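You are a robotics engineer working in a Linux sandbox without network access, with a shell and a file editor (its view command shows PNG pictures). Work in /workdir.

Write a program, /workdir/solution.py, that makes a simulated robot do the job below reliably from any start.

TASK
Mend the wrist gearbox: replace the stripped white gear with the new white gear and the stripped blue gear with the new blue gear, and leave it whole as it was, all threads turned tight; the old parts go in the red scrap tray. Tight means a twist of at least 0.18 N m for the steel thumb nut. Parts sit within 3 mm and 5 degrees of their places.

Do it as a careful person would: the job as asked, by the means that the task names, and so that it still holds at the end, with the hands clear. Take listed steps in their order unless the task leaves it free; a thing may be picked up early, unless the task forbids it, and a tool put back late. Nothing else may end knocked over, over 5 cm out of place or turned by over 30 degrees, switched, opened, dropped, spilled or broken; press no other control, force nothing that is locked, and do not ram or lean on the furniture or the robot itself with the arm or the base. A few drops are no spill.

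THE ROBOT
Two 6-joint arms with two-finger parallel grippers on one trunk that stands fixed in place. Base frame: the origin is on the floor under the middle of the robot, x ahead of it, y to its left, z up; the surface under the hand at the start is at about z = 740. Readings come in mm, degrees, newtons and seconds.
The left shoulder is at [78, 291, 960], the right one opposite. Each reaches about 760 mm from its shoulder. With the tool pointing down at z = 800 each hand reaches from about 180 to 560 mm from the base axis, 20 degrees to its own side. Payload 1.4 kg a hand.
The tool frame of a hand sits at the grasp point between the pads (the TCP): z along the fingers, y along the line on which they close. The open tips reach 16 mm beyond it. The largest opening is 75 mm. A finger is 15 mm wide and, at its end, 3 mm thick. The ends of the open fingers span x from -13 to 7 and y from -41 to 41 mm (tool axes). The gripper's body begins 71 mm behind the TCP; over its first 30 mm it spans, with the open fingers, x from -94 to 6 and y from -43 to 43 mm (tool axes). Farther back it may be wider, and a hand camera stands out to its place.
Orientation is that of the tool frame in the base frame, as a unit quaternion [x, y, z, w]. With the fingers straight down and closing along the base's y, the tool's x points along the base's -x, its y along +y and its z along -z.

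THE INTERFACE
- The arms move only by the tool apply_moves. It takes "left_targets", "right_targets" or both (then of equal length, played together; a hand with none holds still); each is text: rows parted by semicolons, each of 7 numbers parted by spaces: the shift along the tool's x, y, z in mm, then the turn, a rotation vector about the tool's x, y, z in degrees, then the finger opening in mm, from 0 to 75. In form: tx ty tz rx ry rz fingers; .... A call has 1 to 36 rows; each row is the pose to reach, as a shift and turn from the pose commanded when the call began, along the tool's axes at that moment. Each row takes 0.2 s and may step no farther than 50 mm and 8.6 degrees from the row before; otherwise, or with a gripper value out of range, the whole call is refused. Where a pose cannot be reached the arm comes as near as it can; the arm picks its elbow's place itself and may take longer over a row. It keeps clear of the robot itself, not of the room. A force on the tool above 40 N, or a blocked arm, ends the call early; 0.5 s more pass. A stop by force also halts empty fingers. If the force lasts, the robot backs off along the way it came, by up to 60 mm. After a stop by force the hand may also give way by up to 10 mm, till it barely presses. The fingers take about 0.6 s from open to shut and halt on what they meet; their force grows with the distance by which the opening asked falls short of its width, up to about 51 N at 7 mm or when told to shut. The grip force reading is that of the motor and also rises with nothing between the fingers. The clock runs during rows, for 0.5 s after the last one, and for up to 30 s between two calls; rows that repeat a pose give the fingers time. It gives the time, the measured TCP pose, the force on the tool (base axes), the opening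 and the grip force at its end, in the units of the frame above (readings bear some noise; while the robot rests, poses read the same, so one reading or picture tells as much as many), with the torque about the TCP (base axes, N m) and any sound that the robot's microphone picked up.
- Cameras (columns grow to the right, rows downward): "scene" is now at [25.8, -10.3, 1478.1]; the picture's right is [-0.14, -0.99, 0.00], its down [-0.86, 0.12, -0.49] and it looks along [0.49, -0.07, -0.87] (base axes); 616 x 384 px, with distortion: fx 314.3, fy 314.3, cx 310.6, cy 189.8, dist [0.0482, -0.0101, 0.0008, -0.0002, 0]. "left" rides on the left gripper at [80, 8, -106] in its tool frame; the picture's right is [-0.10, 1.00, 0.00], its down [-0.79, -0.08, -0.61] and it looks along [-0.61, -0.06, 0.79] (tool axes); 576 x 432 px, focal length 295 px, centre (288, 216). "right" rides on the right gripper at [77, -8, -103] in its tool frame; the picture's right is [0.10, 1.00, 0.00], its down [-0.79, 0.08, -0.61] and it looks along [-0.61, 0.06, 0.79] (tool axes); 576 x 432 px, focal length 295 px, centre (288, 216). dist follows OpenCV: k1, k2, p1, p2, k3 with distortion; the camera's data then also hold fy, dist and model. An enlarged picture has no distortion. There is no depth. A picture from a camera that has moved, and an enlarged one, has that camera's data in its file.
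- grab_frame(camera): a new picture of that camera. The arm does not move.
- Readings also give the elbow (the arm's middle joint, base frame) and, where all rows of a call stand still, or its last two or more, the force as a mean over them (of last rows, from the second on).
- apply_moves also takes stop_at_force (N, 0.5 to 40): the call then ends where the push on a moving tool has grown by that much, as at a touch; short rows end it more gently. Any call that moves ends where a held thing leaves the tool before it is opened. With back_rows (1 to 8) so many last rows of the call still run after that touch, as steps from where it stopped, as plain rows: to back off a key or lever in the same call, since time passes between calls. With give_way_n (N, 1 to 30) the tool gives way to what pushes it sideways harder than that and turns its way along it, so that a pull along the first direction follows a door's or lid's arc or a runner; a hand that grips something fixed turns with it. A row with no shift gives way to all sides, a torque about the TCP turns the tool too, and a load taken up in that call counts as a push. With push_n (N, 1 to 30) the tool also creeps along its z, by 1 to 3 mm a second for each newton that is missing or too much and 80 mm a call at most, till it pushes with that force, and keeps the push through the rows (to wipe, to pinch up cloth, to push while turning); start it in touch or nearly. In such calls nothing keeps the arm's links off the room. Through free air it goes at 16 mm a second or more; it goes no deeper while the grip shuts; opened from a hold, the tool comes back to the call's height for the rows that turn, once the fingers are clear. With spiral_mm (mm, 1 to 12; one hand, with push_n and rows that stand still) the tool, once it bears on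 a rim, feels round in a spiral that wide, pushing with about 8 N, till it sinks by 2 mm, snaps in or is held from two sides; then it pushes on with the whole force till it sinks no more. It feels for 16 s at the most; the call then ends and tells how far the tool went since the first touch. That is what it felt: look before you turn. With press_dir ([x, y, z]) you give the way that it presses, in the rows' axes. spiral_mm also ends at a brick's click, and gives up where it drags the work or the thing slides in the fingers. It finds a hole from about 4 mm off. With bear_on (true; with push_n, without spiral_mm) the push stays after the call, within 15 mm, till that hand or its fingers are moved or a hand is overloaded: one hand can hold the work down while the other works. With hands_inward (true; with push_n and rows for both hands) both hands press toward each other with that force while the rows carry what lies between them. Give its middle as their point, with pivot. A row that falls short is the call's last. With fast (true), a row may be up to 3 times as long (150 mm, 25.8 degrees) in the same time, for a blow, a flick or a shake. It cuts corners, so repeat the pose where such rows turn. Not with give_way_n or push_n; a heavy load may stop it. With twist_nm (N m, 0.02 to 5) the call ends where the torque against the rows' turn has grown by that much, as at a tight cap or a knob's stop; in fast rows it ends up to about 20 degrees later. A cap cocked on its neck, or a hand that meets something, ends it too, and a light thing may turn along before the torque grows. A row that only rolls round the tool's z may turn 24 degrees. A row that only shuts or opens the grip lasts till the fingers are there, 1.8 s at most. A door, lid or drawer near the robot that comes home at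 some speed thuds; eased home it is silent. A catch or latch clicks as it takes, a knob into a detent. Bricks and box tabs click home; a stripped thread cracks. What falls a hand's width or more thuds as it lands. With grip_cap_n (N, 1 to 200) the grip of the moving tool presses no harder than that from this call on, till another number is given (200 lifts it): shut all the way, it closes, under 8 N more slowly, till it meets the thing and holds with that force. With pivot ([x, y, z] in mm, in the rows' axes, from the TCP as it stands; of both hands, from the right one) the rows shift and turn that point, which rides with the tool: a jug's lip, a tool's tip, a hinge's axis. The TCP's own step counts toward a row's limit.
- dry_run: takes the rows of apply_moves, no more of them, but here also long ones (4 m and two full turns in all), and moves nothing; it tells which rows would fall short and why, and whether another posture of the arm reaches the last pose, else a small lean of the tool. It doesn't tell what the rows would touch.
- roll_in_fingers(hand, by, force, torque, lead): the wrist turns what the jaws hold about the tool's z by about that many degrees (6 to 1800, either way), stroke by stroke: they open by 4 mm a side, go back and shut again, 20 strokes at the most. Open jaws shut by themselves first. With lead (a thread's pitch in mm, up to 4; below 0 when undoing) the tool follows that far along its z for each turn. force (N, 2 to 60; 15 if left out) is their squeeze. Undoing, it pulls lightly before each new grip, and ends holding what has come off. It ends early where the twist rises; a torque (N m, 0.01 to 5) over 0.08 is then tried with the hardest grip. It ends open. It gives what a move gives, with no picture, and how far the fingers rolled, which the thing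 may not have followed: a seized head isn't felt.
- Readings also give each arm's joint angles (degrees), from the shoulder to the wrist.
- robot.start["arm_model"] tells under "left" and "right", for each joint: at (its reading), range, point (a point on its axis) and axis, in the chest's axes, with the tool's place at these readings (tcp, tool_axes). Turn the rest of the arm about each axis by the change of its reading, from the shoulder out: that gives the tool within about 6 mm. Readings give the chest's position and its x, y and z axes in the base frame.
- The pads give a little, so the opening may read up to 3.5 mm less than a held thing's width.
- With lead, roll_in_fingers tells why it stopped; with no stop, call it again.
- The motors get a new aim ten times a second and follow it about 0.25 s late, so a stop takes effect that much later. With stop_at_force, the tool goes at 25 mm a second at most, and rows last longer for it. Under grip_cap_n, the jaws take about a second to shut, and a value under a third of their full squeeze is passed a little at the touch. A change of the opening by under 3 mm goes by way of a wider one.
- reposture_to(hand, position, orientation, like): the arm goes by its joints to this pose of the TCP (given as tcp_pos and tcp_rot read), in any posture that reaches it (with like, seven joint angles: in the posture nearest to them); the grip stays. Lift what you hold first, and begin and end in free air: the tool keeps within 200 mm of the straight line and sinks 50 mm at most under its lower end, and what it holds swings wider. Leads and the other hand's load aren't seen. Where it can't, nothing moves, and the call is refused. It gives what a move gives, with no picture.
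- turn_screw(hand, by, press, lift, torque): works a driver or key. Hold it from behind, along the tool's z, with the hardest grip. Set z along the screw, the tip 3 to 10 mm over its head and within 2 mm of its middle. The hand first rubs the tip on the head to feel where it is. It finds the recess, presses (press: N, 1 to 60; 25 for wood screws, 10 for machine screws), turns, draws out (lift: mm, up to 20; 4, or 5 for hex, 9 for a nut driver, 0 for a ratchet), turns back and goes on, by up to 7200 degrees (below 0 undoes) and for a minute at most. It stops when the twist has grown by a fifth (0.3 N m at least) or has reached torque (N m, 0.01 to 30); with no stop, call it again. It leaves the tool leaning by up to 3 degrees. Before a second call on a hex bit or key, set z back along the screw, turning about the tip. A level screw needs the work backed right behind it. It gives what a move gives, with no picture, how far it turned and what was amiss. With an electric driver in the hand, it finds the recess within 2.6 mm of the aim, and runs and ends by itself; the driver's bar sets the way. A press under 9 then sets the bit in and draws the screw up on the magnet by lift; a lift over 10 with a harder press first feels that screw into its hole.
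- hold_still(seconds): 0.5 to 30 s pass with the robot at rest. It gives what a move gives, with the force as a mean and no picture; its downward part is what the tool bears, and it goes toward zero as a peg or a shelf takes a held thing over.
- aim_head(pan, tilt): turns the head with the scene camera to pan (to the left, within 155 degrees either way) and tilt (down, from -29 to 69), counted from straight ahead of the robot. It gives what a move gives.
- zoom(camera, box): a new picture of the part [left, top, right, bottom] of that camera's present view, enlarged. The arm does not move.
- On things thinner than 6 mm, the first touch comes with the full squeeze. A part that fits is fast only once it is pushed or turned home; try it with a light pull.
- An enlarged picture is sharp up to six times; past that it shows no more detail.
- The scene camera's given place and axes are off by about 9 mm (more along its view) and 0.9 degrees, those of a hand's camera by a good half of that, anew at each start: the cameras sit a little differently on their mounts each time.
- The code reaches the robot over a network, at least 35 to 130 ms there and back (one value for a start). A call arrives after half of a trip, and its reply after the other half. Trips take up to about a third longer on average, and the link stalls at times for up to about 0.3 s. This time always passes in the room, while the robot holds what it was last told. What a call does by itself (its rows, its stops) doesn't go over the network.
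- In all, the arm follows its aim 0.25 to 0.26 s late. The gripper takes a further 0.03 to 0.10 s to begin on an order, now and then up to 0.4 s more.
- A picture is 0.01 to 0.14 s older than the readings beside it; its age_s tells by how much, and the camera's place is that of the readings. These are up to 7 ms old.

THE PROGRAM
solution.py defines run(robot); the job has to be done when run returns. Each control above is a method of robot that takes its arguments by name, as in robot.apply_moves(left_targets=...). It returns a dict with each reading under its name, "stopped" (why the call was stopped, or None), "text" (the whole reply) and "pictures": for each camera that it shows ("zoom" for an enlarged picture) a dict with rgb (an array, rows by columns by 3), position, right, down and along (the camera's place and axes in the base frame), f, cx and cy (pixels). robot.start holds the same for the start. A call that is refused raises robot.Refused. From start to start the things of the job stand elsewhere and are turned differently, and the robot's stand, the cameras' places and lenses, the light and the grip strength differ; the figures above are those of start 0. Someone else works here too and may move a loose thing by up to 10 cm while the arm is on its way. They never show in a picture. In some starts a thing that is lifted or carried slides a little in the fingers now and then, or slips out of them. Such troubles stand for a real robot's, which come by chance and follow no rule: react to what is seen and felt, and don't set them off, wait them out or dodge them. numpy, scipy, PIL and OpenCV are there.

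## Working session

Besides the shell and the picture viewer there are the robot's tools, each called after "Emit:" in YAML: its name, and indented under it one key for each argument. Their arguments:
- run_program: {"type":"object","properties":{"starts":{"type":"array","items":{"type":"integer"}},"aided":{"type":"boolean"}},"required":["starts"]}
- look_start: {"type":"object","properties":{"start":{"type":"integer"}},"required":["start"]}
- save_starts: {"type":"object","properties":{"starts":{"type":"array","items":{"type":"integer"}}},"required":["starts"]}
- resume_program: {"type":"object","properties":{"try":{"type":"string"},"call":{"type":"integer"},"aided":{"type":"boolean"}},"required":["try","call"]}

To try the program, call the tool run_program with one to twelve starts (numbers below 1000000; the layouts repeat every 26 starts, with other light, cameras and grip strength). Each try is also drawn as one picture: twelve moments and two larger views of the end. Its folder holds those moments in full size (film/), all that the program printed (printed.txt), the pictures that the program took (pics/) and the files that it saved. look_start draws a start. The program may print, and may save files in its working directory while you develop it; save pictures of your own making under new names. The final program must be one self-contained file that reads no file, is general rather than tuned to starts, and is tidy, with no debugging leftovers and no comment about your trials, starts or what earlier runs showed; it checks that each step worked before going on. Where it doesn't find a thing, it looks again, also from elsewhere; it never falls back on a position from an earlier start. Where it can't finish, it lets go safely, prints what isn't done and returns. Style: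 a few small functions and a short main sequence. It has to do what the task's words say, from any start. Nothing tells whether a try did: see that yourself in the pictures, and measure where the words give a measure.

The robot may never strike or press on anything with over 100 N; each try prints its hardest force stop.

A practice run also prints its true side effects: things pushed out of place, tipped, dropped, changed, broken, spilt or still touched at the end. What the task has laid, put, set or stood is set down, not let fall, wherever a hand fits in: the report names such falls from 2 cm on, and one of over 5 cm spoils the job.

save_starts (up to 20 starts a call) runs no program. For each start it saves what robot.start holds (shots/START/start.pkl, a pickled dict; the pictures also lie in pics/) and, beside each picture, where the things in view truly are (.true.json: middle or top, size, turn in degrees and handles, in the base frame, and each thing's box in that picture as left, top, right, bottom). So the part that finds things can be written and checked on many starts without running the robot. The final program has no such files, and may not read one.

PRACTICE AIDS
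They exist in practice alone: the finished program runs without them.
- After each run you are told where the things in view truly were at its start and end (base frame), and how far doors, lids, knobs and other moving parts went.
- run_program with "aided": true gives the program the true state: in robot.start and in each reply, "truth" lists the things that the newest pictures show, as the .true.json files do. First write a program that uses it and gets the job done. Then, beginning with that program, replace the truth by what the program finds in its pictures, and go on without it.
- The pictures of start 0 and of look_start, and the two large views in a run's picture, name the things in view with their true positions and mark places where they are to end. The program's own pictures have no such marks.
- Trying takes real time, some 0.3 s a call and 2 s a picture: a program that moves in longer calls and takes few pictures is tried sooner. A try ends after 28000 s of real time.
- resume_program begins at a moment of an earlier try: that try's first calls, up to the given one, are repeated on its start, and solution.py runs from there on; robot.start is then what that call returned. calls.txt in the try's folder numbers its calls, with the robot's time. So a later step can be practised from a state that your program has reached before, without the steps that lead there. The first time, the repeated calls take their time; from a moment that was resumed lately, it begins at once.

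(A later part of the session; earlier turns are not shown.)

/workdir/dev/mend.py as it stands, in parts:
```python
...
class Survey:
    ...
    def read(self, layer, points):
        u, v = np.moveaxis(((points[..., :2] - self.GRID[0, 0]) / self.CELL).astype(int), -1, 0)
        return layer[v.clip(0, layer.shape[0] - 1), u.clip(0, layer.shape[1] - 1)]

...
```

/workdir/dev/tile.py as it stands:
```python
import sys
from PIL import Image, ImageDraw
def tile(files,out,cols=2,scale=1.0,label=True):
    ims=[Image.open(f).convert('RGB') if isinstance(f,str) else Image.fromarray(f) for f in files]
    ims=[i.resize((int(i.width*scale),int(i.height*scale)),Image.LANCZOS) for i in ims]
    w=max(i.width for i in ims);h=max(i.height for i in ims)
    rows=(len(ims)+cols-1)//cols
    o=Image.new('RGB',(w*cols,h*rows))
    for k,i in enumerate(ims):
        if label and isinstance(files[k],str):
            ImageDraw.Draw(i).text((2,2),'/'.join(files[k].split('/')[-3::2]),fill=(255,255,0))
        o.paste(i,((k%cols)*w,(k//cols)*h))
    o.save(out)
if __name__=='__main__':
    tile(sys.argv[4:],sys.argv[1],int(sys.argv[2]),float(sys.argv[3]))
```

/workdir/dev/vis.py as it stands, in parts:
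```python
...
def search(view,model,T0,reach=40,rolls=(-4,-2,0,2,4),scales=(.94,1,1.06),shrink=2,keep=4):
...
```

View /tmp/a.png

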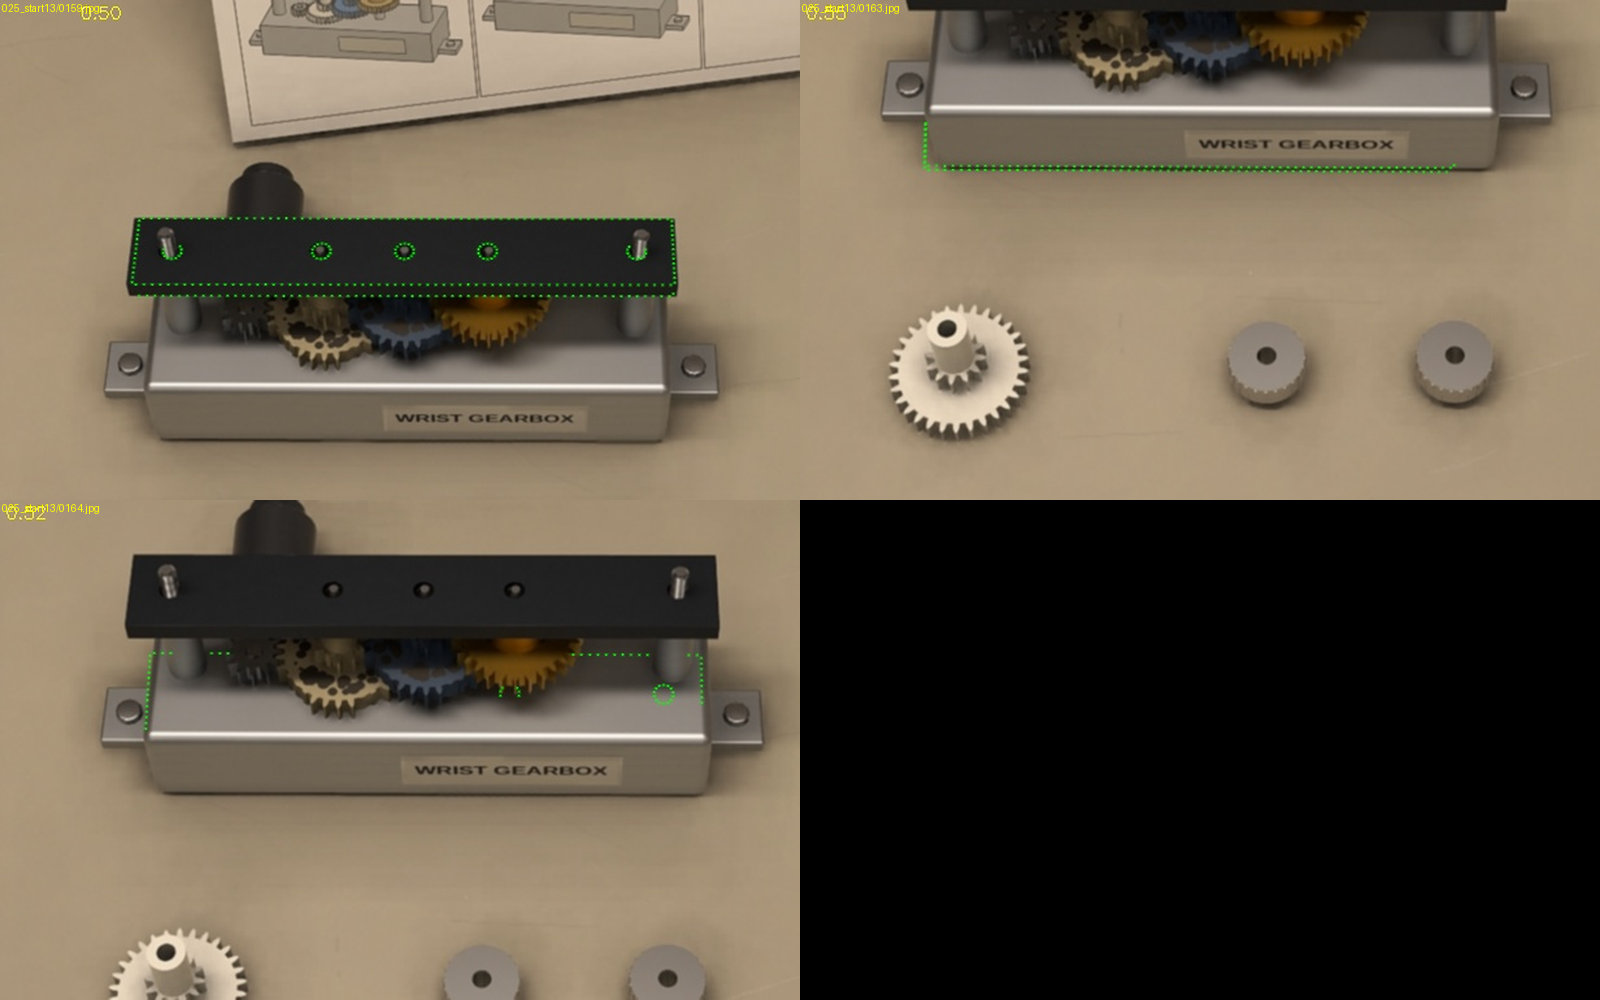

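```bash
cd /workdir && grep -n "STEP 14" -A190 runs/025_start19/log.txt | cut -c1-230 | sed 's/^[0-9]*-//' | head -190
```

```text
617: 537   952 ==== STEP 14 screw the right thumb nut on real 1315
 537   952 > pick right thumb nut gearbox
 537   952 plan right 2s tilt 22 head 63 slope 0.00 needed 22 width 25
 538   955   . l app 1 -9 -1 -24 0 0 0 38  => [485.   45.3 902. ] o 38.1 F [ 1.  0. -1.] Mz 0.01 e62 
 539   959   . l app 17 357 245 -187 -15 -2 -42 38  => [241.1 446.3 946. ] o 38.1 F [-1. -1.  0.] Mz 0.03 e126 
 540   963   . r app 13 41 494 28 -30 -0 -73 48  => [337.5   0.5 903.9] o 47.9 F [ 1.  1. -0.] Mz 0.04 e97 
 541   964   . r app 5 36 -1 92 0 -0 -0 48  => [340.1   0.4 806.5] o 47.9 F [ 0. -0.  1.] Mz -0.02 e108 
 543   965 see right right thumb nut 0.74 [340.2  16.4 740.9] lean [-0.  -0.5] d [-0.4 -4.6  0.9 -0.  -0.5  0. ] est-true [-1.3  0.2  1.4]
 544   967   . r app 1 9 -2 11 0 -0 -0 38  => [339.9  -4.1 791.5] o 37.8 F [0. 0. 0.] Mz -0.04 e110 
 545   969   . r app 8 11 -0 28 0 -0 -0 38 {'stop_at_force': 8} => [340.   -3.8 761.8] o 37.8 F [1. 1. 2.] Mz -0.04 e111 
 546   970   . r app 1 0 0 0 -0 0 -0 0  => [339.9  -3.7 761.5] o 24.4 F [-0. -0.  1.] Mz 0.0 e111 
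 547   971   . r app 1 -1 0 -2 -0 0 -0 0 {'stop_at_force': 20} => [340.   -3.5 762. ] o 24.4 F [ 1.  0. -2.] Mz -0.01 e111 
 547   971 > put right gearbox
 547   971 > install right
 548   972   . r app 5 -55 1 -133 -0 0 -0 0  => [338.4  -3.  904.4] o 24.4 F [ 1. -1. -2.] Mz 0.03 e97 
 549   974   . r app 6 54 -194 -21 16 0 38 0  => [ 486.1 -141.3  905.4] o 24.4 F [-5. -2. -2.] Mz 0.01 e83 
 550   975   . r app 2 10 0 25 0 -0 -0 0  => [ 485.7 -141.6  879.6] o 24.4 F [-0. -0.  1.] Mz 0.03 e86 
 552   976 see right right thumb nut 0.69 [ 491.1 -125.   859.3] lean [ 0.2 -0.2] d [-0.1 -3.1  0.3  0.4 -0.1 -0. ] est-true [-1.2 -1.2 -1.2]
 554   976 orient right 0.63 d [ 0.3  0.9  1.4  0.2 -0.1 -0.1] off [ 0.5 16.2  0.5 -0.3  0.1  0.2]
 555   978   . r app 2 3 2 10 0 0 -0 0  => [ 485.2 -139.7  868.5] o 24.4 F [ 1. -0.  0.] Mz 0.04 e87 
 555   978 > line_up right
 556   979   . r app 2 0 1 4 -0 -0 0 0  => [ 485.6 -138.5  864.1] o 24.4 F [-2. -1. -1.] Mz 0.04 e88 
 557   980   . r app 2 0 0 1 -0 -0 0 0  => [ 485.7 -137.8  863.2] o 24.4 F [-0. -1. -0.] Mz 0.0 e88 
 558   981   . r app 2 1 -0 1 -0 -0 0 0  => [ 486.3 -138.3  862.3] o 24.4 F [-1.  0.  1.] Mz 0.02 e88 
 559   982   . r app 2 1 0 0 -0 0 0 0  => [ 485.2 -138.6  861.3] o 24.4 F [1. 0. 1.] Mz 0.02 e88 
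 560   983   . r app 2 -1 0 -0 -0 -0 0 0  => [ 485.4 -138.   861.7] o 24.4 F [-1. -1. -1.] Mz 0.02 e88 
 560   983 < line_up right thumb nut to seat [-0.3  0.2 14.7  0.   0.  -0.3]
 560   983 > slide_on right
 561   984   . r app 5 5 0 12 -0 0 0 0 {'stop_at_force': 8} => [ 486.1 -138.   859.3] o 24.4 F [-1. -0.  1.] Mz 0.01 e88 stopped in row 4 (right hand)
 562   985   . r app 2 0 -0 -0 -1 -0 -3 0 {'stop_at_force': 20} => [ 487.1 -138.1  859.6] o 24.4 F [-2. -1.  0.] Mz -0.01 e88 
 563   986   . r app 4 4 0 10 -0 0 0 0 {'stop_at_force': 9} => [ 487.  -138.1  859.4] o 24.4 F [1. 0. 2.] Mz -0.04 e88 stopped in row 3 (right hand)
 564  1003   . r app 3 0 0 0 0 -0 0 0 {'push_n': 8} => [ 487.3 -138.8  858.1] o 24.4 F [-1.  1. 10.] Mz -0.03 e91 the right tool went since the first touch: [0.7, -0.1, -0.1]
 565  1005   . r app 4 4 0 9 -0 0 -0 0 {'stop_at_force': 10} => [ 488.8 -138.3  858.4] o 24.4 F [-4. -0.  2.] Mz -0.02 e92 stopped in row 4 (right hand)
 566  1022   . r app 3 0 0 0 0 -0 0 0 {'push_n': 8} => [ 488.2 -137.8  857.2] o 24.4 F [ 2.  1. 10.] Mz -0.03 e97 the right tool went since the first touch: [0.3, 0.5, -0.1]
 567  1023   . r app 4 4 0 8 -0 0 0 0 {'stop_at_force': 11} => [ 488.6 -137.   854.7] o 24.1 F [-2. -1. 19.] Mz 0.05 e98 
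 568  1024   . r app 2 0 -0 -0 -1 -0 -3 0 {'stop_at_force': 20} => [ 489.6 -137.1  853.9] o 24.1 F [-3.  0. 17.] Mz -0.05 e98 
 569  1025   . r app 2 3 0 5 0 0 0 0 {'stop_at_force': 12} => [ 493.8 -135.4  846.1] o 24.4 F [ 1.  1. 11.] Mz -0.03 e99 
 569  1025 < slide_on right thumb nut to seat [10.4  4.3  0.2  2.8 -7.6  4.9]
 569  1025 > release right gearbox
 570  1026   . r app 1 0 -0 0 0 0 0 38  => [ 494.1 -136.8  845.7] o 38.1 F [ 0. -1.  8.] Mz -0.03 e98 
 571  1027   . r app 4 -21 -1 -40 0 0 0 38  => [ 476.  -142.5  877.2] o 38.1 F [-1. -0. -2.] Mz 0.01 e93 
 573  1028 see right right thumb nut 0.08 [ 504.2 -120.2  837.7] lean [ 3.3 -7.4] d [ 2.5 -3.7  9.4  0.1  0.   0. ] est-true [  12.  -175.9   10.1]
 573  1028 PRINT the right thumb nut has not gone home
 573  1028 > hunt right thumb nut
 574  1030   . r app 1 -12 -0 -24 0 0 0 38  => [ 477.3 -141.8  902.9] o 38.1 F [-3. -1. -2.] Mz -0.03 e88 
 575  1030   . r rep 1   => [ 476.9 -142.3  902.3] o 38.1 F [2. 0. 0.] Mz -0.03 e89 
 576  1034   . r app 16 325 -188 -193 17 2 39 38  => [ 232.  -483.9  946.3] o 38.1 F [-0.  2. -0.] Mz -0.06 e124 
 579  1035 see scene right thumb nut 0.28 [ 484.4 -120.2  829.5] lean [-0.6 -1.5] d [-6.8  0.7 -4.5 -0.6 -1.5 -0. ] est-true [  -7.  -175.2    2. ]
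 580  1035 look_round scene right thumb nut [ 491.2 -120.9] 11s 0.42 [ 540.4 -136.7  751.7] tip 77 est-true [  49.  -199.5  -81.8]
 581  1035 look_round scene right thumb nut [ 491.2 -195.9] 17s 0.35 [ 534.1 -242.9  750.8] tip 71 est-true [  41.9 -305.4  -81.9]
 582  1035 look_round scene right thumb nut [491.2 -45.9] 23s 0.26 [466.  -38.2 752.9] tip 88 est-true [-24.1 -85.7 -82. ]
 583  1035 look_round scene right thumb nut [ 406.2 -120.9] 25s 0.31 [468.3 -91.  753. ] tip 89 est-true [ -24.4 -153.3  -82. ]
 584  1035 look_round scene right thumb nut [ 576.2 -120.9] 22s 0.61 [ 543.2 -136.8  751.6] tip 78 est-true [  51.9 -199.6  -81.8]
 585  1035 look_round scene right thumb nut [ 543.2 -136.8] 20s 0.62 [ 542.9 -136.7  751.7] tip 78 est-true [  51.6 -199.5  -81.8]
 585  1035 note right thumb nut loose tip 78 [([490.0, 38.0, 835.0], 0), ([663.0, 123.0, 747.0], 180)]
 585  1035 > pick right thumb nut gearbox
 585  1035 plan right 2s tilt 36 head 90 slope 0.00 needed -41 width 25
 586  1118   . r app 14 -186 383 120 -51 -10 -92 48  => [ 542.7 -171.7  903.9] o 48.2 F [-7. -1. -1.] Mz -0.03 e49 
 587  1119   . r app 5 55 -1 76 0 -0 -0 48  => [ 542.9 -170.6  811.3] o 48.2 F [-1. -0.  1.] Mz 0.01 e64 
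 589  1120 see right right thumb nut 0.13 [ 517.4 -130.9  764.5] lean [76.3 -1.5] d [-25.5   5.7  12.8  -1.7   0.1  -1.1] est-true [  25.9 -193.5  -68.7]
 589  1120 PRINT the right thumb nut is not where it was
 589  1120 > hunt right thumb nut
 590  1122   . r app 4 -54 -0 -74 0 0 0 48  => [ 543.1 -170.5  901.1] o 48.2 F [-6. -1. -2.] Mz -0.04 e49 
 591  1126   . r app 16 224 312 -221 51 10 92 48  => [ 232.6 -482.5  946.9] o 48.2 F [ 1. -2.  2.] Mz 0.06 e124 
 594  1127 see scene right thumb nut 0.24 [ 484.9 -120.3  829.3] lean [ 0.2 -0.8] d [-6.4  0.6 -4.7  0.2 -0.8 -0. ] est-true [  -6.5 -175.4    1.8]
 595  1127 look_round scene right thumb nut [ 542.9 -136.7] 12s 0.58 [ 543.  -136.8  751.7] tip 78 est-true [  51.7 -199.6  -81.8]
 596  1127 look_round scene right thumb nut [ 543.  -136.8] 18s 0.61 [ 543.3 -136.8  751.7] tip 78 est-true [  52.  -199.5  -81.8]
 596  1127 note right thumb nut loose tip 78 [([490.0, 38.0, 835.0], 0), ([663.0, 123.0, 747.0], 180)]
 596  1127 > pick right thumb nut gearbox
 596  1127 plan right 2s tilt 36 head 88 slope 0.03 needed -42 width 25
 597  1156   . r app 14 -187 383 120 -52 -9 -91 48  => [ 543.5 -170.7  904.4] o 48.2 F [-9.  0. -3.] Mz -0.02 e43 
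 598  1157   . r app 5 55 -4 76 0 -0 -0 48  => [ 544.2 -170.   811.4] o 48.2 F [1. 1. 1.] Mz 0.02 e60 
 600  1158 see right right thumb nut 0.09 [ 518.5 -131.1  767.6] lean [77.9  0.1] d [-24.8   5.6  16.   -0.1  -1.    1.5] est-true [  27.4 -193.8  -65.8]
 600  1158 PRINT the right thumb nut is not where it was
 600  1158 > hunt right thumb nut
 601  1160   . r app 4 -54 3 -74 0 -0 0 48  => [ 544.6 -170.9  902.6] o 48.2 F [-7. -1. -2.] Mz -0.03 e42 
 602  1164   . r app 16 231 312 -215 52 9 91 48  => [ 232.3 -482.5  946.9] o 48.2 F [ 1. -1. -1.] Mz -0.01 e124 
 605  1165 see scene right thumb nut 0.23 [ 484.8 -120.6  829.5] lean [-0.2 -0.6] d [-6.4  0.3 -4.5 -0.2 -0.6  0. ] est-true [  -6.5 -175.7    2. ]
 606  1165 look_round scene right thumb nut [ 543.3 -136.8] 10s 0.44 [ 540.5 -136.8  751.7] tip 78 est-true [  49.1 -199.6  -81.8]
 607  1165 look_round scene right thumb nut [ 543.3 -211.8] 20s 0.41 [ 533.1 -259.5  757. ] tip 109 est-true [  41.  -307.8  -80.6]
 608  1165 look_round scene right thumb nut [543.3 -61.8] 13s 0.31 [482.4 -36.9 834.8] tip 54 est-true [ -2.2 -92.1   4.2]
 609  1165 look_round scene right thumb nut [ 458.3 -136.8] 17s 0.34 [ 482.8 -145.8  741.4] tip 11 est-true [  -7.3 -200.   -86.2]
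 610  1165 look_round scene right thumb nut [ 628.3 -136.8] 19s 0.36 [ 701.9 -182.5  752.4] tip 84 est-true [ 209.  -246.2  -81.8]
 611  1165 look_round scene right thumb nut [ 458.3 -211.8] 11s 0.29 [ 451.  -261.8  744. ] tip 33 est-true [ -44.7 -314.6  -84.7]
 612  1165 look_round scene right thumb nut [458.3 -61.8] 21s 0.34 [464.2 -38.  752.9] tip 89 est-true [-26.  -85.5 -82. ]
 613  1165 look_round scene right thumb nut [ 628.3 -211.8] 19s 0.38 [ 715.5 -186.3  737.7] tip 84 est-true [  49.5 -335.1   -8.6]
 614  1165 look_round scene right thumb nut [628.3 -61.8] 10s 0.32 [ 698.7 -102.9  753.5] tip 93 est-true [  35.2 -236.8    6.1]
 615  1165 look_round scene right thumb nut [ 543.3 -286.8] 19s 0.39 [ 551.  -259.5  758.4] tip 119 est-true [  52.9 -317.4  -80.3]
 616  1165 look_round scene right thumb nut [543.3  13.2] 24s 0.28 [462.9  54.1 826.5] tip 97 est-true [-27.6  -8.2  -9.5]
 617  1165 look_round scene right thumb nut [ 373.3 -136.8] 11s 0.00
 618  1165 look_round scene right thumb nut [ 713.3 -136.8] 11s 0.16 [ 762.1 -183.8  747.7] tip 54 est-true [  92.7 -321.7    5. ]
 619  1165 look_round scene right thumb nut [ 458.3 -286.8] 24s 0.41 [ 451.  -261.5  744. ] tip 33 est-true [ -44.7 -314.4  -84.7]
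 620  1165 look_round scene right thumb nut [458.3  13.2] 22s 0.26 [464.1 -28.4 753. ] tip 89 est-true [-26.1 -75.8 -82. ]
 621  1165 look_round scene right thumb nut [ 628.3 -286.8] 7s 0.00
 622  1165 look_round scene right thumb nut [628.3  13.2] 9s 0.29 [699.5  30.7 740.3] tip 2 est-true [  36.  -110.9    0.8]
 623  1165 look_round scene right thumb nut [ 373.3 -211.8] 6s 0.00
 624  1165 look_round scene right thumb nut [373.3 -61.8] 2s 0.00
 625  1165 look_round scene right thumb nut [ 713.3 -211.8] 13s 0.37 [ 763.4 -179.7  744.3] tip 35 est-true [  94.7 -320.1    3.4]
 626  1165 look_round scene right thumb nut [713.3 -61.8] 20s 0.48 [749.1 -16.9 808.9] tip 136 est-true [  80.5 -157.3   56.5]
 627  1165 look_round scene right thumb nut [ 543.3 -361.8] 27s 0.35 [ 542.6 -390.6  758.3] tip 118 est-true [  43.5 -448.1  -80.3]
 628  1165 look_round scene right thumb nut [543.3  88.2] 22s 0.43 [474.5  55.8 845.8] tip 19 est-true [-13.3  -0.1  17.9]
 629  1165 look_round scene right thumb nut [ 373.3 -286.8] 11s 0.30 [ 395.9 -278.8  802.3] tip 16 est-true [ -94.2 -333.7  -25.5]
 630  1165 look_round scene right thumb nut [373.3  13.2] 3s 0.00
 631  1165 look_round scene right thumb nut [ 713.3 -286.8] 1s 0.00
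 632  1165 look_round scene right thumb nut [713.3  13.2] 12s 0.46 [795.4 -14.5 742.1] tip 17 est-true [ 129.6 -156.7    2.3]
 633  1165 look_round scene right thumb nut [ 458.3 -361.8] 24s 0.33 [ 429.9 -358.3  748.3] tip 57 est-true [ -56.5 -412.2  -82.7]
 634  1165 look_round scene right thumb nut [458.3  88.2] 27s 0.42 [483.9  80.9 740.6] tip 4 est-true [ -5.9  25.2 -86.9]
 635  1165 look_round scene right thumb nut [ 628.3 -361.8] 11s 0.00
 636  1165 look_round scene right thumb nut [628.3  88.2] 11s 0.48 [666.1 142.3 745.1] tip 42 est-true [-1.6  1.   3.6]
 637  1165 look_round scene right thumb nut [ 288.3 -136.8] 7s 0.00
 638  1165 look_round scene right thumb nut [ 288.3 -211.8] 1s 0.00
 639  1165 look_round scene right thumb nut [288.3 -61.8] 2s 0.00
 640  1165 look_round scene right thumb nut [ 373.3 -361.8] 2s 0.21 [ 428.8 -368.8  758. ] tip 28 est-true [ -67.2 -421.8  -70.5]
 641  1165 look_round scene right thumb nut [373.3  88.2] 2s 0.00
 642  1165 look_round scene right thumb nut [ 713.3 -361.8] 2s 0.00
 643  1165 look_round scene right thumb nut [713.3  88.2] 13s 0.31 [696.8 120.6 752.6] tip 86 est-true [ 33.3 -13.3   6.1]
 644  1165 look_round scene right thumb nut [ 288.3 -286.8] 6s 0.00
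 645  1165 look_round scene right thumb nut [288.3  13.2] 1s 0.00
 646  1165 look_round scene right thumb nut [ 543.3 -436.8] 6s 0.38 [ 536.8 -405.3  755.8] tip 103 est-true [  42.6 -453.5  -80.9]
 647  1165 look_round scene right thumb nut [543.3 163.2] 4s 0.00
 648  1165 look_round scene right thumb nut [ 458.3 -436.8] 6s 0.29 [ 459.4 -405.8  758.6] tip 119 est-true [ -33.7 -454.2  -80.1]
 649  1165 look_round scene right thumb nut [458.3 163.2] 4s 0.00
 650  1165 look_round scene right thumb nut [ 628.3 -436.8] 2s 0.00
 651  1165 look_round scene right thumb nut [628.3 163.2] 12s 0.66 [652.1 141.  770.9] tip 178 est-true [-10.7   0.   16.4]
 652  1165 look_round scene right thumb nut [652.1 141. ] 21s 0.67 [665.6 144.2 755.2] tip 178 est-true [2.9 2.9 0.7]
 652  1165 note right thumb nut loose tip 178 [([490.0, 38.0, 835.0], 0), ([663.0, 123.0, 747.0], 180)]
 652  1165 > pick right thumb nut gearbox
 652  1165 plan left 2s tilt 47 head 6 slope -0.02 needed -131 width 25
 653  1491   . l app 14 -257 -428 172 7 -25 9 48  => [659.2 129.  897.6] o 48.2 F [-8.  3. -0.] Mz -0.03 e52 
 654  1492   . l app 5 70 5 69 -0 0 0 48  => [661.4 128.2 799.1] o 48.2 F [-2.  0.  0.] Mz 0.0 e62 
 656  1493 see left right thumb nut 0.63 [662.1 142.5 753.6] lean [-178.9  -15.9] d [-3.4 -1.8 -1.6  1.5 -0.6  0. ] est-true [-0.5  1.3 -0.9]
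 657  1495   . l app 1 15 -0 9 -1 -1 1 38  => [658.2 125.7 783.2] o 38.1 F [-0.  0.  1.] Mz 0.04 e64 
 658  1497   . l app 8 22 1 21 -0 0 0 38 {'stop_at_force': 8} => [657.8 125.  753.6] o 38.1 F [-1.  0.  1.] Mz 0.0 e64 
 659  1498   . l app 1 0 0 -0 0 -0 0 0  => [658.8 124.9 752.9] o 24.4 F [-5.  2.  1.] Mz -0.03 e64 
 659  1498 > draw_off left right thumb nut
 660  1503   . l app 19 -68 -4 -65 0 -0 0 0 {'stop_at_force': 20} => [657.4 126.4 843.7] o 24.4 F [ 4. -2. -3.] Mz 0.01 e60 
 660  1503 < draw_off right thumb nut to seat [ 171.8  263.1   16.2    7.1 -179.8   -1. ]
 660  1503 > put left gearbox
 660  1503 > lay_aside left
 660  1503 > set_down left
 661  1507   . l app 2 -39 -2 -37 0 -0 0 0  => [657.4 126.9 897.7] o 24.4 F [-8.  2. -1.] Mz 0.07 e52 
 662  1512   . l app 19 184 -83 -194 11 42 140 0  => [401.7  10.7 902.3] o 24.4 F [ 2. -3.  0.] Mz 0.04 e52 
 663  1513   . l app 5 -57 0 76 0 0 0 0  => [401.   10.6 807.9] o 24.4 F [-3.  5.  1.] Mz -0.03 e61 
 665  1514 see left right thumb nut 0.62 [400.2  20.1 800.7] lean [ 79.3 104.7] d [ 1.  -0.3  1.2 -0.1  0.1  0.4] est-true [-2.5 -0.8  3. ]
 666  1518   . l app 16 -37 -1 49 -0 0 0 0 {'stop_at_force': 8} => [403.9  12.4 763.5] o 24.4 F [ 1. -3. -1.] Mz -0.01 e61 stopped in row 16 (left hand)
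 667  1520   . l app 5 -13 -1 11 0 -2 -0 0 {'stop_at_force': 12} => [403.9  12.2 762.7] o 24.4 F [-2.  2.  2.] Mz 0.02 e61 stopped in row 5 (left hand)
 667  1520 > release left loose
 668  1521   . l app 1 0 -0 0 -0 -0 -0 38  => [404.   11.6 762. ] o 38.4 F [ 2. -3.  2.] Mz 0.08 e60 
 669  1522   . l app 4 28 0 -35 0 0 -0 38  => [403.9  12.1 804.9] o 38.6 F [-1.  0. -1.] Mz -0.02 e61 
 671  1524 see left right thumb nut 0.22 [407.3  16.6 760.1] lean [-73.2  48.5] d [ 4.4 -5.8  4.4  3.5 -2.9  5.6] est-true [-11.8   5.1   7.3]
 671  1524 > hunt right thumb nut
 672  1525   . l app 4 61 0 -75 0 0 0 38  => [404.8  13.3 901.6] o 38.6 F [ 0. -0. -1.] Mz -0.05 e53 
 673  1526   . l rep 1   => [404.9  13.3 901.2] o 38.6 F [1. 0. 0.] Mz 0.0 e53 
 674  1530   . l app 20 217 -394 116 25 -26 -147 38  => [241.9 446.3 946.1] o 38.6 F [-1. -1. -0.] Mz 0.02 e126 
 677  1532 see scene right thumb nut 0.27 [ 484.6 -120.   829.4] lean [-0.  -0.9] d [-6.6  0.9 -4.6 -0.  -0.9 -0. ] est-true [  60.3 -138.1   83.9]
 678  1532 look_round scene right thumb nut [402.9  22.4] 16s 0.68 [417.2  13.1 753. ] tip 89 est-true [-1.3  1.   0. ]
 679  1532 look_round scene right thumb nut [417.2  13.1] 20s 0.39 [427.2  26.  744.7] tip 40 est-true [-0.2  5.6 -2.6]
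 679  1532 note right thumb nut loose tip 89 [([490.0, 38.0, 835.0], 0), ([423.0, 1.0, 753.0], 90)]
 679  1532 > pick right thumb nut gearbox
 679  1532 plan left 1s tilt 17 head -135 slope 0.27 needed -72 width 25
 680  1564   . l app 19 -16 -461 79 44 -12 138 48  => [423.   17.8 902.4] o 48.4 F [-4.  2. -2.] Mz 0.05 e82 
 681  1566   . l app 5 31 -20 87 0 0 -0 48  => [425.4  16.9 808.2] o 48.4 F [-0.  0.  2.] Mz -0.01 e92 
 683  1567 see left right thumb nut 0.73 [417.3  10.6 753.6] lean [ 47.9 104. ] d [ 0.1 -2.5  0.6 -0.9  0.8  0.2] est-true [-1.2 -1.4  0.5]
 684  1568   . l app 1 3 -2 14 -0 -1 -1 38  => [425.2  13.6 794.4] o 38.6 F [-0. -0.  2.] Mz 0.0 e93 
 685  1570   . l app 8 10 -6 27 0 0 -0 38 {'stop_at_force': 8} => [424.9  14.3 763.8] o 38.6 F [-1.  0.  1.] Mz -0.01 e95 
 686  1571   . l app 1 0 0 0 0 -0 0 0  => [424.6  12.6 764. ] o 24.4 F [ 1. -0.  1.] Mz 0.0 e95 
 686  1571 > draw_off left right thumb nut
 687  1576   . l app 19 -33 21 -86 -0 -0 0 0 {'stop_at_force': 20} => [423.6  13.7 856.2] o 24.4 F [ 3. -2. -1.] Mz 0.0 e88 
 687  1576 < draw_off right thumb nut to seat [-73.8 132.3  17.6 -38.7  84.7  38. ]
 687  1576 > put left gearbox
 687  1576 > lay_aside left
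 687  1576 > set_down left
 688  1582   . l app 2 -16 10 -42 -0 0 0 0  => [423.4  14.4 901.8] o 24.4 F [-1.  1. -2.] Mz -0.05 e81 
 689  1583   . l app 22 -40 -44 2 -34 -24 169 0  => [413.4  12.7 902.2] o 24.4 F [ 4. -3.  0.] Mz 0.05 e97 left hand out of reach, approached as far as the arm can: row 4 (row 4: joint 6 at its end (1 is at the shoulder); shor
 690  1584   . l rep 1   => [412.6  13.2 901.4] o 24.4 F [ 1. -1. -0.] Mz 0.03 e97 
 691  1585   . l app 20 -22 -59 83 -30 -20 143 0  => [411.9  12.4 900.5] o 24.4 F [ 1. -0. -2.] Mz 0.03 e98 left hand out of reach, approached as far as the arm can: row 1 (row 1: joint 6 at its end (1 is at the shoulder); sho
 693  1586 see left right thumb nut 0.64 [401.4   8.7 890.9] lean [ 1.6 87.7] d [-0.8 -2.1 -0.  -0.   0.   0.2] est-true [-0.3 -2.6  1.6]
 694  1587   . l app 36 -6 -81 132 -29 -20 143 0 {'stop_at_force': 8} => [410.6  11.6 899.7] o 24.4 F [-2.  3. -1.] Mz -0.03 e98 left hand out of reach, approached as far as the arm can: row 1 (row 1: joint 6 at its end (1 is 
 694  1587 PRINT the right thumb nut does not come to stand
 694  1587 > put left gearbox
 694  1587 > lay_aside left
 694  1587 > set_down left
 695  1591   . l rep 1   => [410.1  12.4 898.9] o 24.1 F [ 3. -2.  0.] Mz -0.03 e99 
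 696  1592   . l app 19 -29 -8 -3 -29 -19 142 0  => [409.2  12.2 898.3] o 24.1 F [ 2. -1. -0.] Mz 0.0 e99 left hand out of reach, approached as far as the arm can: row 1 (row 1: joint 6 at its end (1 is at the shoulder); short
 697  1593   . l rep 1   => [408.5  13.  897.7] o 24.1 F [-1.  1. -1.] Mz -0.01 e99 
 698  1594   . l app 20 -6 -47 77 -29 -18 142 0  => [408.1  12.  897.8] o 24.1 F [-2.  2. -1.] Mz 0.02 e99 left hand out of reach, approached as far as the arm can: row 1 (row 1: joint 6 at its end (1 is at the shoulder); shor
 700  1595 see left right thumb nut 0.66 [397.6   8.1 888.2] lean [ 1.4 87.5] d [-0.1 -0.3  0.   0.  -0.  -0. ] est-true [-1.1 -3.2  0.9]
 701  1596   . l app 36 10 -72 129 -29 -18 142 0 {'stop_at_force': 8} => [407.3  12.  896.3] o 24.1 F [ 2. -1. -0.] Mz -0.01 e100 left hand out of reach, approached as far as the arm can: row 1 (row 1: joint 6 at its end (1 is
 701  1596 PRINT the right thumb nut does not come to stand
 701  1596 > put left gearbox
```

```bash
cd /workdir && cat > /tmp/st.py <<'E'
import glob,re,sys
for f in sorted(glob.glob('runs/0[2]*/log.txt')+glob.glob('runs/019*/log.txt')):
    L=open(f).read().split('\n');out=[]
    for i,l in enumerate(L):
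        if '> slide_on' in l:
            j=i+1;s=''
            while j<len(L) and ' . ' in L[j]:
                s+='S' if 'push_n' in L[j] else 't' if "20}" in L[j] else 'x' if 'stopped' in L[j] else 'o';j+=1
            m=re.search(r'< line_up (.*?) to seat \[(.*)\]',L[i-1]);
            out.append('%s:%s'%(m.group(1).replace(' gear','').replace(' thumb','').replace('bearing ','').replace('new ',''),s))
    if out: print(f[5:-8],' | '.join(out))
E
python3 /tmp/st.py; python3 dev/tile.py /tmp/a.png 2 1.3 runs/025_start19/ov/0585.jpg runs/025_start19/ov/0552.jpg runs/025_start19/ov/0554.jpg runs/025_start19/ov/0589.jpg
```

```text
021_start0 white:xtx | blue:o | brass:xto | bar:x | left nut:x | right nut:x
022_start1 white:x | blue:x | brass:xto | bar:o | left nut:x | right nut:x
022_start17 white:x
022_start3 white:xtx | blue:x | brass:xtxtxtxtxto | bar:x | left nut:o | right nut:xtx
022_start4 white:o | blue:x | brass:x | bar:xx | left nut:x | right nut:x
022_start57 white:xtxto | blue:xxSo | brass:x | bar:o | left nut:x | right nut:xtx
022_start6 white:xtx | blue:x | brass:xxSo | bar:xxSo | left nut:x | right nut:xtx
022_start68 white:xtxtxtxtxtxto | blue:xxSx | brass:x | bar:o | left nut:x | right nut:x
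025_start12 white:xtx | blue:xtx | brass:x | bar:x | left nut:x | right nut:x
025_start19 white:xx | blue:x | brass:o | bar:o | left nut:xtxSxSxSxt | left nut:x | right nut:xtxSxSoto
```

View /tmp/a.png

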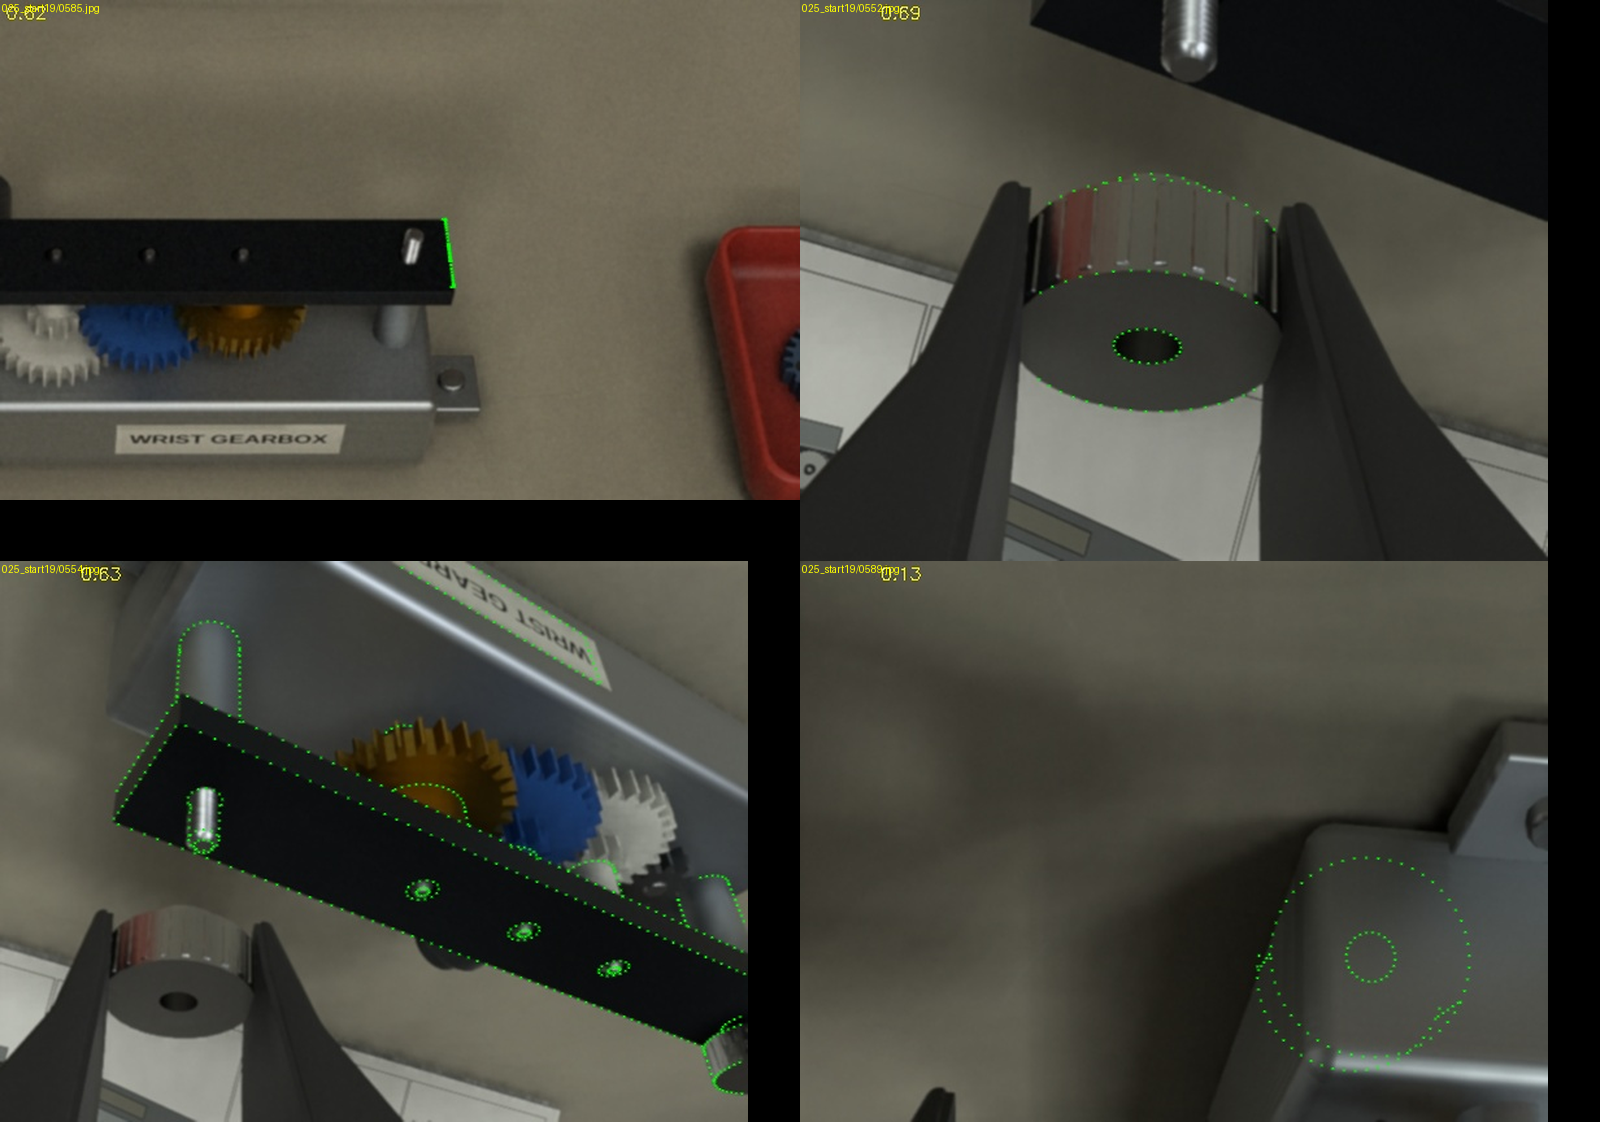

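```bash
cd /workdir && awk '$1>=446 && $1<=490' runs/025_start19/log.txt | cut -c1-250; grep -h -B9 "> slide_on" runs/022_start3/log.txt | tail -10 | cut -c1-200;  grep -h -A6 "> slide_on" runs/022_start3/log.txt | tail -7 | cut -c1-200; grep -h mount runs/025_start19/log.txt
```

```text
 446   736   . r app 1 5 1 14 -0 -0 0 38  => [380.4 -36.3 792.8] o 38.6 F [2. 2. 0.] Mz 0.05 e108 
 447   738   . r app 8 11 -0 28 -0 -0 0 38 {'stop_at_force': 8} => [380.9 -35.3 762.8] o 38.6 F [-0. -1.  1.] Mz 0.03 e109 
 448   740   . r app 1 0 0 0 -0 0 0 0  => [380.9 -35.2 762.8] o 24.9 F [-1.  0.  3.] Mz 0.04 e109 
 449   740   . r app 1 -1 0 -2 -0 0 -0 0 {'stop_at_force': 20} => [381.1 -35.1 763.3] o 24.9 F [-0.  0. -1.] Mz -0.05 e109 
 449   740 > put right gearbox
 449   740 > install right
 450   742   . r app 5 -55 1 -132 -0 0 -0 0  => [379.2 -36.1 904.9] o 24.9 F [-2. -2. -2.] Mz -0.02 e96 
 451   744   . r app 4 -117 -11 47 6 0 15 0  => [482.6  37.5 907.6] o 24.9 F [-6. -5. -2.] Mz 0.07 e35 
 452   744   . r app 2 9 -0 23 0 0 -0 0  => [481.5  37.5 879.8] o 24.9 F [ 3.  3. -0.] Mz -0.01 e44 
 454   746 see right left thumb nut 0.66 [486.6  53.4 855.2] lean [-0.2  0.7] d [-0.8 -0.9  0.4 -0.   0.4  0. ] est-true [ 1.5 -1.7 -0.3]
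 456   746 orient right 0.58 d [-1.8  2.3  1.2  0.2 -0.1  0.3] off [-0.9 16.9 -1.9 -0.5  0.   0.4]
 457   748   . r app 2 2 -3 11 0 -0 -0 0  => [484.9  36.2 871.2] o 24.9 F [ 2.  1. -0.] Mz 0.01 e46 
 457   748 > line_up right
 458   748   . r app 2 -1 -0 2 0 -0 -0 0  => [487.2  36.7 870.9] o 24.9 F [-3. -3. -2.] Mz 0.03 e45 
 459   749   . r app 2 2 0 3 0 -0 -0 0  => [487.4  37.5 867.7] o 24.9 F [-1. -1.  1.] Mz 0.0 e45 
 460   750   . r app 2 1 -0 1 -0 0 0 0  => [486.9  36.1 864.3] o 24.9 F [4. 3. 2.] Mz 0.01 e47 
 461   751   . r app 2 -1 1 -2 -0 0 -0 0  => [486.7  37.4 867.2] o 24.9 F [-2. -2. -2.] Mz 0.03 e47 
 462   752   . r app 2 0 -1 1 -0 0 0 0  => [487.1  37.  867.7] o 24.9 F [-3. -3.  0.] Mz -0.02 e45 
 462   752 < line_up left thumb nut to seat [  0.4   0.2  16.4  -0.   -0.  -46. ]
 462   752 > slide_on right
 463   754   . r app 5 5 -0 13 0 0 0 0 {'stop_at_force': 8} => [487.3  37.1 864.1] o 24.9 F [-6. -4. -0.] Mz 0.04 e46 stopped in row 4 (right hand)
 464   754   . r app 2 0 -0 -0 -1 0 -3 0 {'stop_at_force': 20} => [487.8  37.2 864.4] o 24.9 F [-3. -2. -2.] Mz -0.07 e46 
 465   756   . r app 4 4 -0 10 0 0 0 0 {'stop_at_force': 9} => [487.4  37.3 866. ] o 24.9 F [-5. -3. -1.] Mz -0.01 e46 stopped in row 3 (right hand)
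 466   773   . r app 3 0 0 0 -0 0 -0 0 {'push_n': 8} => [487.2  37.4 862. ] o 24.9 F [-6. -4.  6.] Mz 0.02 e54 the right tool went since the first touch: [0.6, 0.0, -0.1]
 467   774   . r app 3 4 -0 8 0 0 0 0 {'stop_at_force': 10} => [487.9  39.1 864.1] o 24.9 F [-5. -5. -1.] Mz 0.0 e54 stopped in row 2 (right hand)
 468   791   . r app 3 0 -0 0 0 -0 0 0 {'push_n': 8} => [487.6  38.8 862.5] o 24.9 F [1. 1. 8.] Mz -0.06 e60 the right tool went since the first touch: [0.3, 0.6, 0.0]
 469   793   . r app 4 4 -0 9 0 0 -0 0 {'stop_at_force': 11} => [488.7  39.2 863.7] o 24.9 F [-3. -3.  2.] Mz 0.01 e61 stopped in row 4 (right hand)
 470   810   . r app 3 0 -0 0 -0 -0 0 0 {'push_n': 8} => [487.2  40.5 861.9] o 24.9 F [-1. -2.  6.] Mz 0.0 e70 the right tool went since the first touch: [0.2, 0.5, -0.1]
 471   811   . r app 4 5 -0 9 -0 0 -0 0 {'stop_at_force': 12} => [489.1  41.3 863.6] o 24.9 F [-2. -2.  1.] Mz 0.01 e72 stopped in row 4 (right hand)
 472   812   . r app 1 -8 1 -13 0 0 -0 0 {'stop_at_force': 20} => [487.   38.9 873.2] o 24.9 F [ 0. -1. -2.] Mz -0.06 e70 
 472   812 PRINT the left thumb nut does not find its pin
 472   812 > put right gearbox
 472   812 > install right
 473   814   . r app 2 -17 1 -27 0 0 -0 0  => [487.2  38.9 904.8] o 24.9 F [-0. -0. -2.] Mz -0.04 e64 
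 474   814   . r rep 1   => [486.8  38.  903.7] o 24.9 F [-2. -2. -1.] Mz 0.02 e64 
 475   815   . r app 2 1 -2 -3 3 10 1 0  => [486.   36.9 907.5] o 24.9 F [-6. -5. -2.] Mz 0.04 e35 
 476   816   . r app 2 9 -0 24 0 0 -0 0  => [484.8  36.3 879.2] o 24.9 F [4. 3. 0.] Mz -0.01 e44 
 478   817 see right left thumb nut 0.69 [488.   54.3 855.9] lean [-1.   0.9] d [-0.3 -0.4  0.  -1.   0.7 -0. ] est-true [-1.1  1.3  1.4]
 480   817 orient right 0.58 d [ 1.  -1.6 -0.7 -0.1  0.  -0.1] off [ 0.1 15.3 -2.5 -0.7  0.1  0.3]
 481   820   . r app 2 3 2 8 -1 -1 0 0  => [484.5  37.6 870.8] o 24.9 F [ 4.  3. -1.] Mz 0.0 e49 
 481   820 > line_up right
 482   820   . r app 2 -1 0 1 -0 -0 0 0  => [485.4  38.6 870.9] o 24.9 F [-1. -1. -1.] Mz 0.0 e49 
 483   821   . r app 2 1 -0 3 -0 -0 0 0  => [486.3  38.3 868.9] o 24.9 F [0. 0. 0.] Mz -0.03 e49 
 484   822   . r app 2 1 0 2 0 0 -0 0  => [485.5  38.3 866.6] o 24.9 F [2. 0. 0.] Mz -0.04 e50 
 484   822 < line_up left thumb nut to seat [ -0.3  -0.2  14.7   0.    0.1 -46.2]
 484   822 > slide_on right
 485   824   . r app 5 5 -0 12 0 -0 -0 0 {'stop_at_force': 8} => [485.6  37.4 858. ] o 24.9 F [-0.  1. -0.] Mz -0.03 e52 stopped in row 5 (right hand)
 485   824 < slide_on left thumb nut to seat [ -0.2  -1.2   6.1  -0.    0.1 -46.3]
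 485   824 > release right gearbox
 486   825   . r app 1 0 0 0 -0 0 -0 38  => [485.7  38.  856.9] o 37.8 F [ 0.  0. -0.] Mz -0.02 e53 
 487   826   . r app 4 -18 1 -41 0 -0 -0 38  => [486.8  38.2 902.9] o 37.8 F [2. 2. 1.] Mz 0.0 e42 
 489   828 see right left thumb nut 0.67 [490.7  54.5 834.5] lean [-0.1  0.2] d [ 0.8  0.6  0.3 -0.   0.1  0.1] est-true [ 0.5 -0.6  1. ]
 489   828 > approach -1
 490   829   . r rep 1   => [487.   38.1 902.8] o 37.8 F [-2. -2. -0.] Mz 0.03 e42 
 424   745 see left right thumb nut 0.62 [487.4 -32.4 855.5] lean [0.  0.3] d [ 0.2 -0.1 -0.2 -0.3  0.1  0. ] est-true [ 1.5 -1.8  1. ]
 426   745 orient left 0.64 d [-0.5  1.3 -1.8  0.2  0.2  0.1] off [-1.4 15.1 -7.   2.4  2.7 -0.1]
 427   746   . l app 2 2 -1 7 -0 -0 0 0  => [483.1 -44.3 875.4] o 24.7 F [ 3. -3.  0.] Mz -0.02 e51 
 427   746 > line_up left
 428   747   . l app 2 -1 -1 -0 0 -1 0 0  => [484.  -45.8 878.1] o 24.7 F [ 4. -3. -0.] Mz -0.01 e52 
 429   748   . l app 2 2 -0 3 -0 0 0 0  => [483.6 -46.2 875.4] o 24.7 F [ 2. -2. -0.] Mz 0.02 e52 
 430   749   . l app 2 1 0 2 -0 0 0 0  => [484.2 -46.7 875.9] o 24.7 F [1. 1. 0.] Mz -0.01 e52 
 431   750   . l app 2 2 1 2 -0 0 0 0  => [483.7 -46.4 872.4] o 24.7 F [ 0. -1. -0.] Mz -0.01 e52 
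 431   750 < line_up right thumb nut to seat [-0.1 -0.3 14.2  0.1 -0.1 56.1]
 431   750 > slide_on left
 431   750 > slide_on left
 432   752   . l app 5 5 0 11 0 0 -0 0 {'stop_at_force': 8} => [483.6 -46.7 866.1] o 24.7 F [ 0.  1. -1.] Mz 0.02 e53 stopped in row 4 (left hand)
 433   753   . l app 2 -0 -0 0 -1 -0 -3 0 {'stop_at_force': 20} => [484.6 -46.9 868.1] o 24.7 F [-3.  3. -0.] Mz 0.0 e52 
 434   754   . l app 3 3 0 7 0 -0 -0 0 {'stop_at_force': 9} => [483.5 -47.4 863.5] o 24.7 F [-3.  4. -1.] Mz -0.06 e53 stopped in row 3 (left hand)
 434   754 < slide_on right thumb nut to seat [-0.3 -1.1  5.3  0.1 -0.  58.5]
 434   754 > release left gearbox
 435   755   . l app 1 0 0 0 -0 -0 -0 38  => [483.5 -46.5 862.7] o 38.8 F [ 3. -1. -1.] Mz -0.01 e53 
  16    23 mount left 0.78 [  81.5    6.6 -105. ]
  30    41 mount right 0.81 [  81.7  -10.6 -103.7]
 523   941   . l app 20 -6 8 1 45 2 111 0 {'twist_nm': 0.22} => [488.6  40.8 846.1] o 24.4 F [-1.  1. -0.] Mz -0.07 e68 stopped in row 6 (left hand): the torque grew by the amount asked; the commanded pose is now the measured one
```

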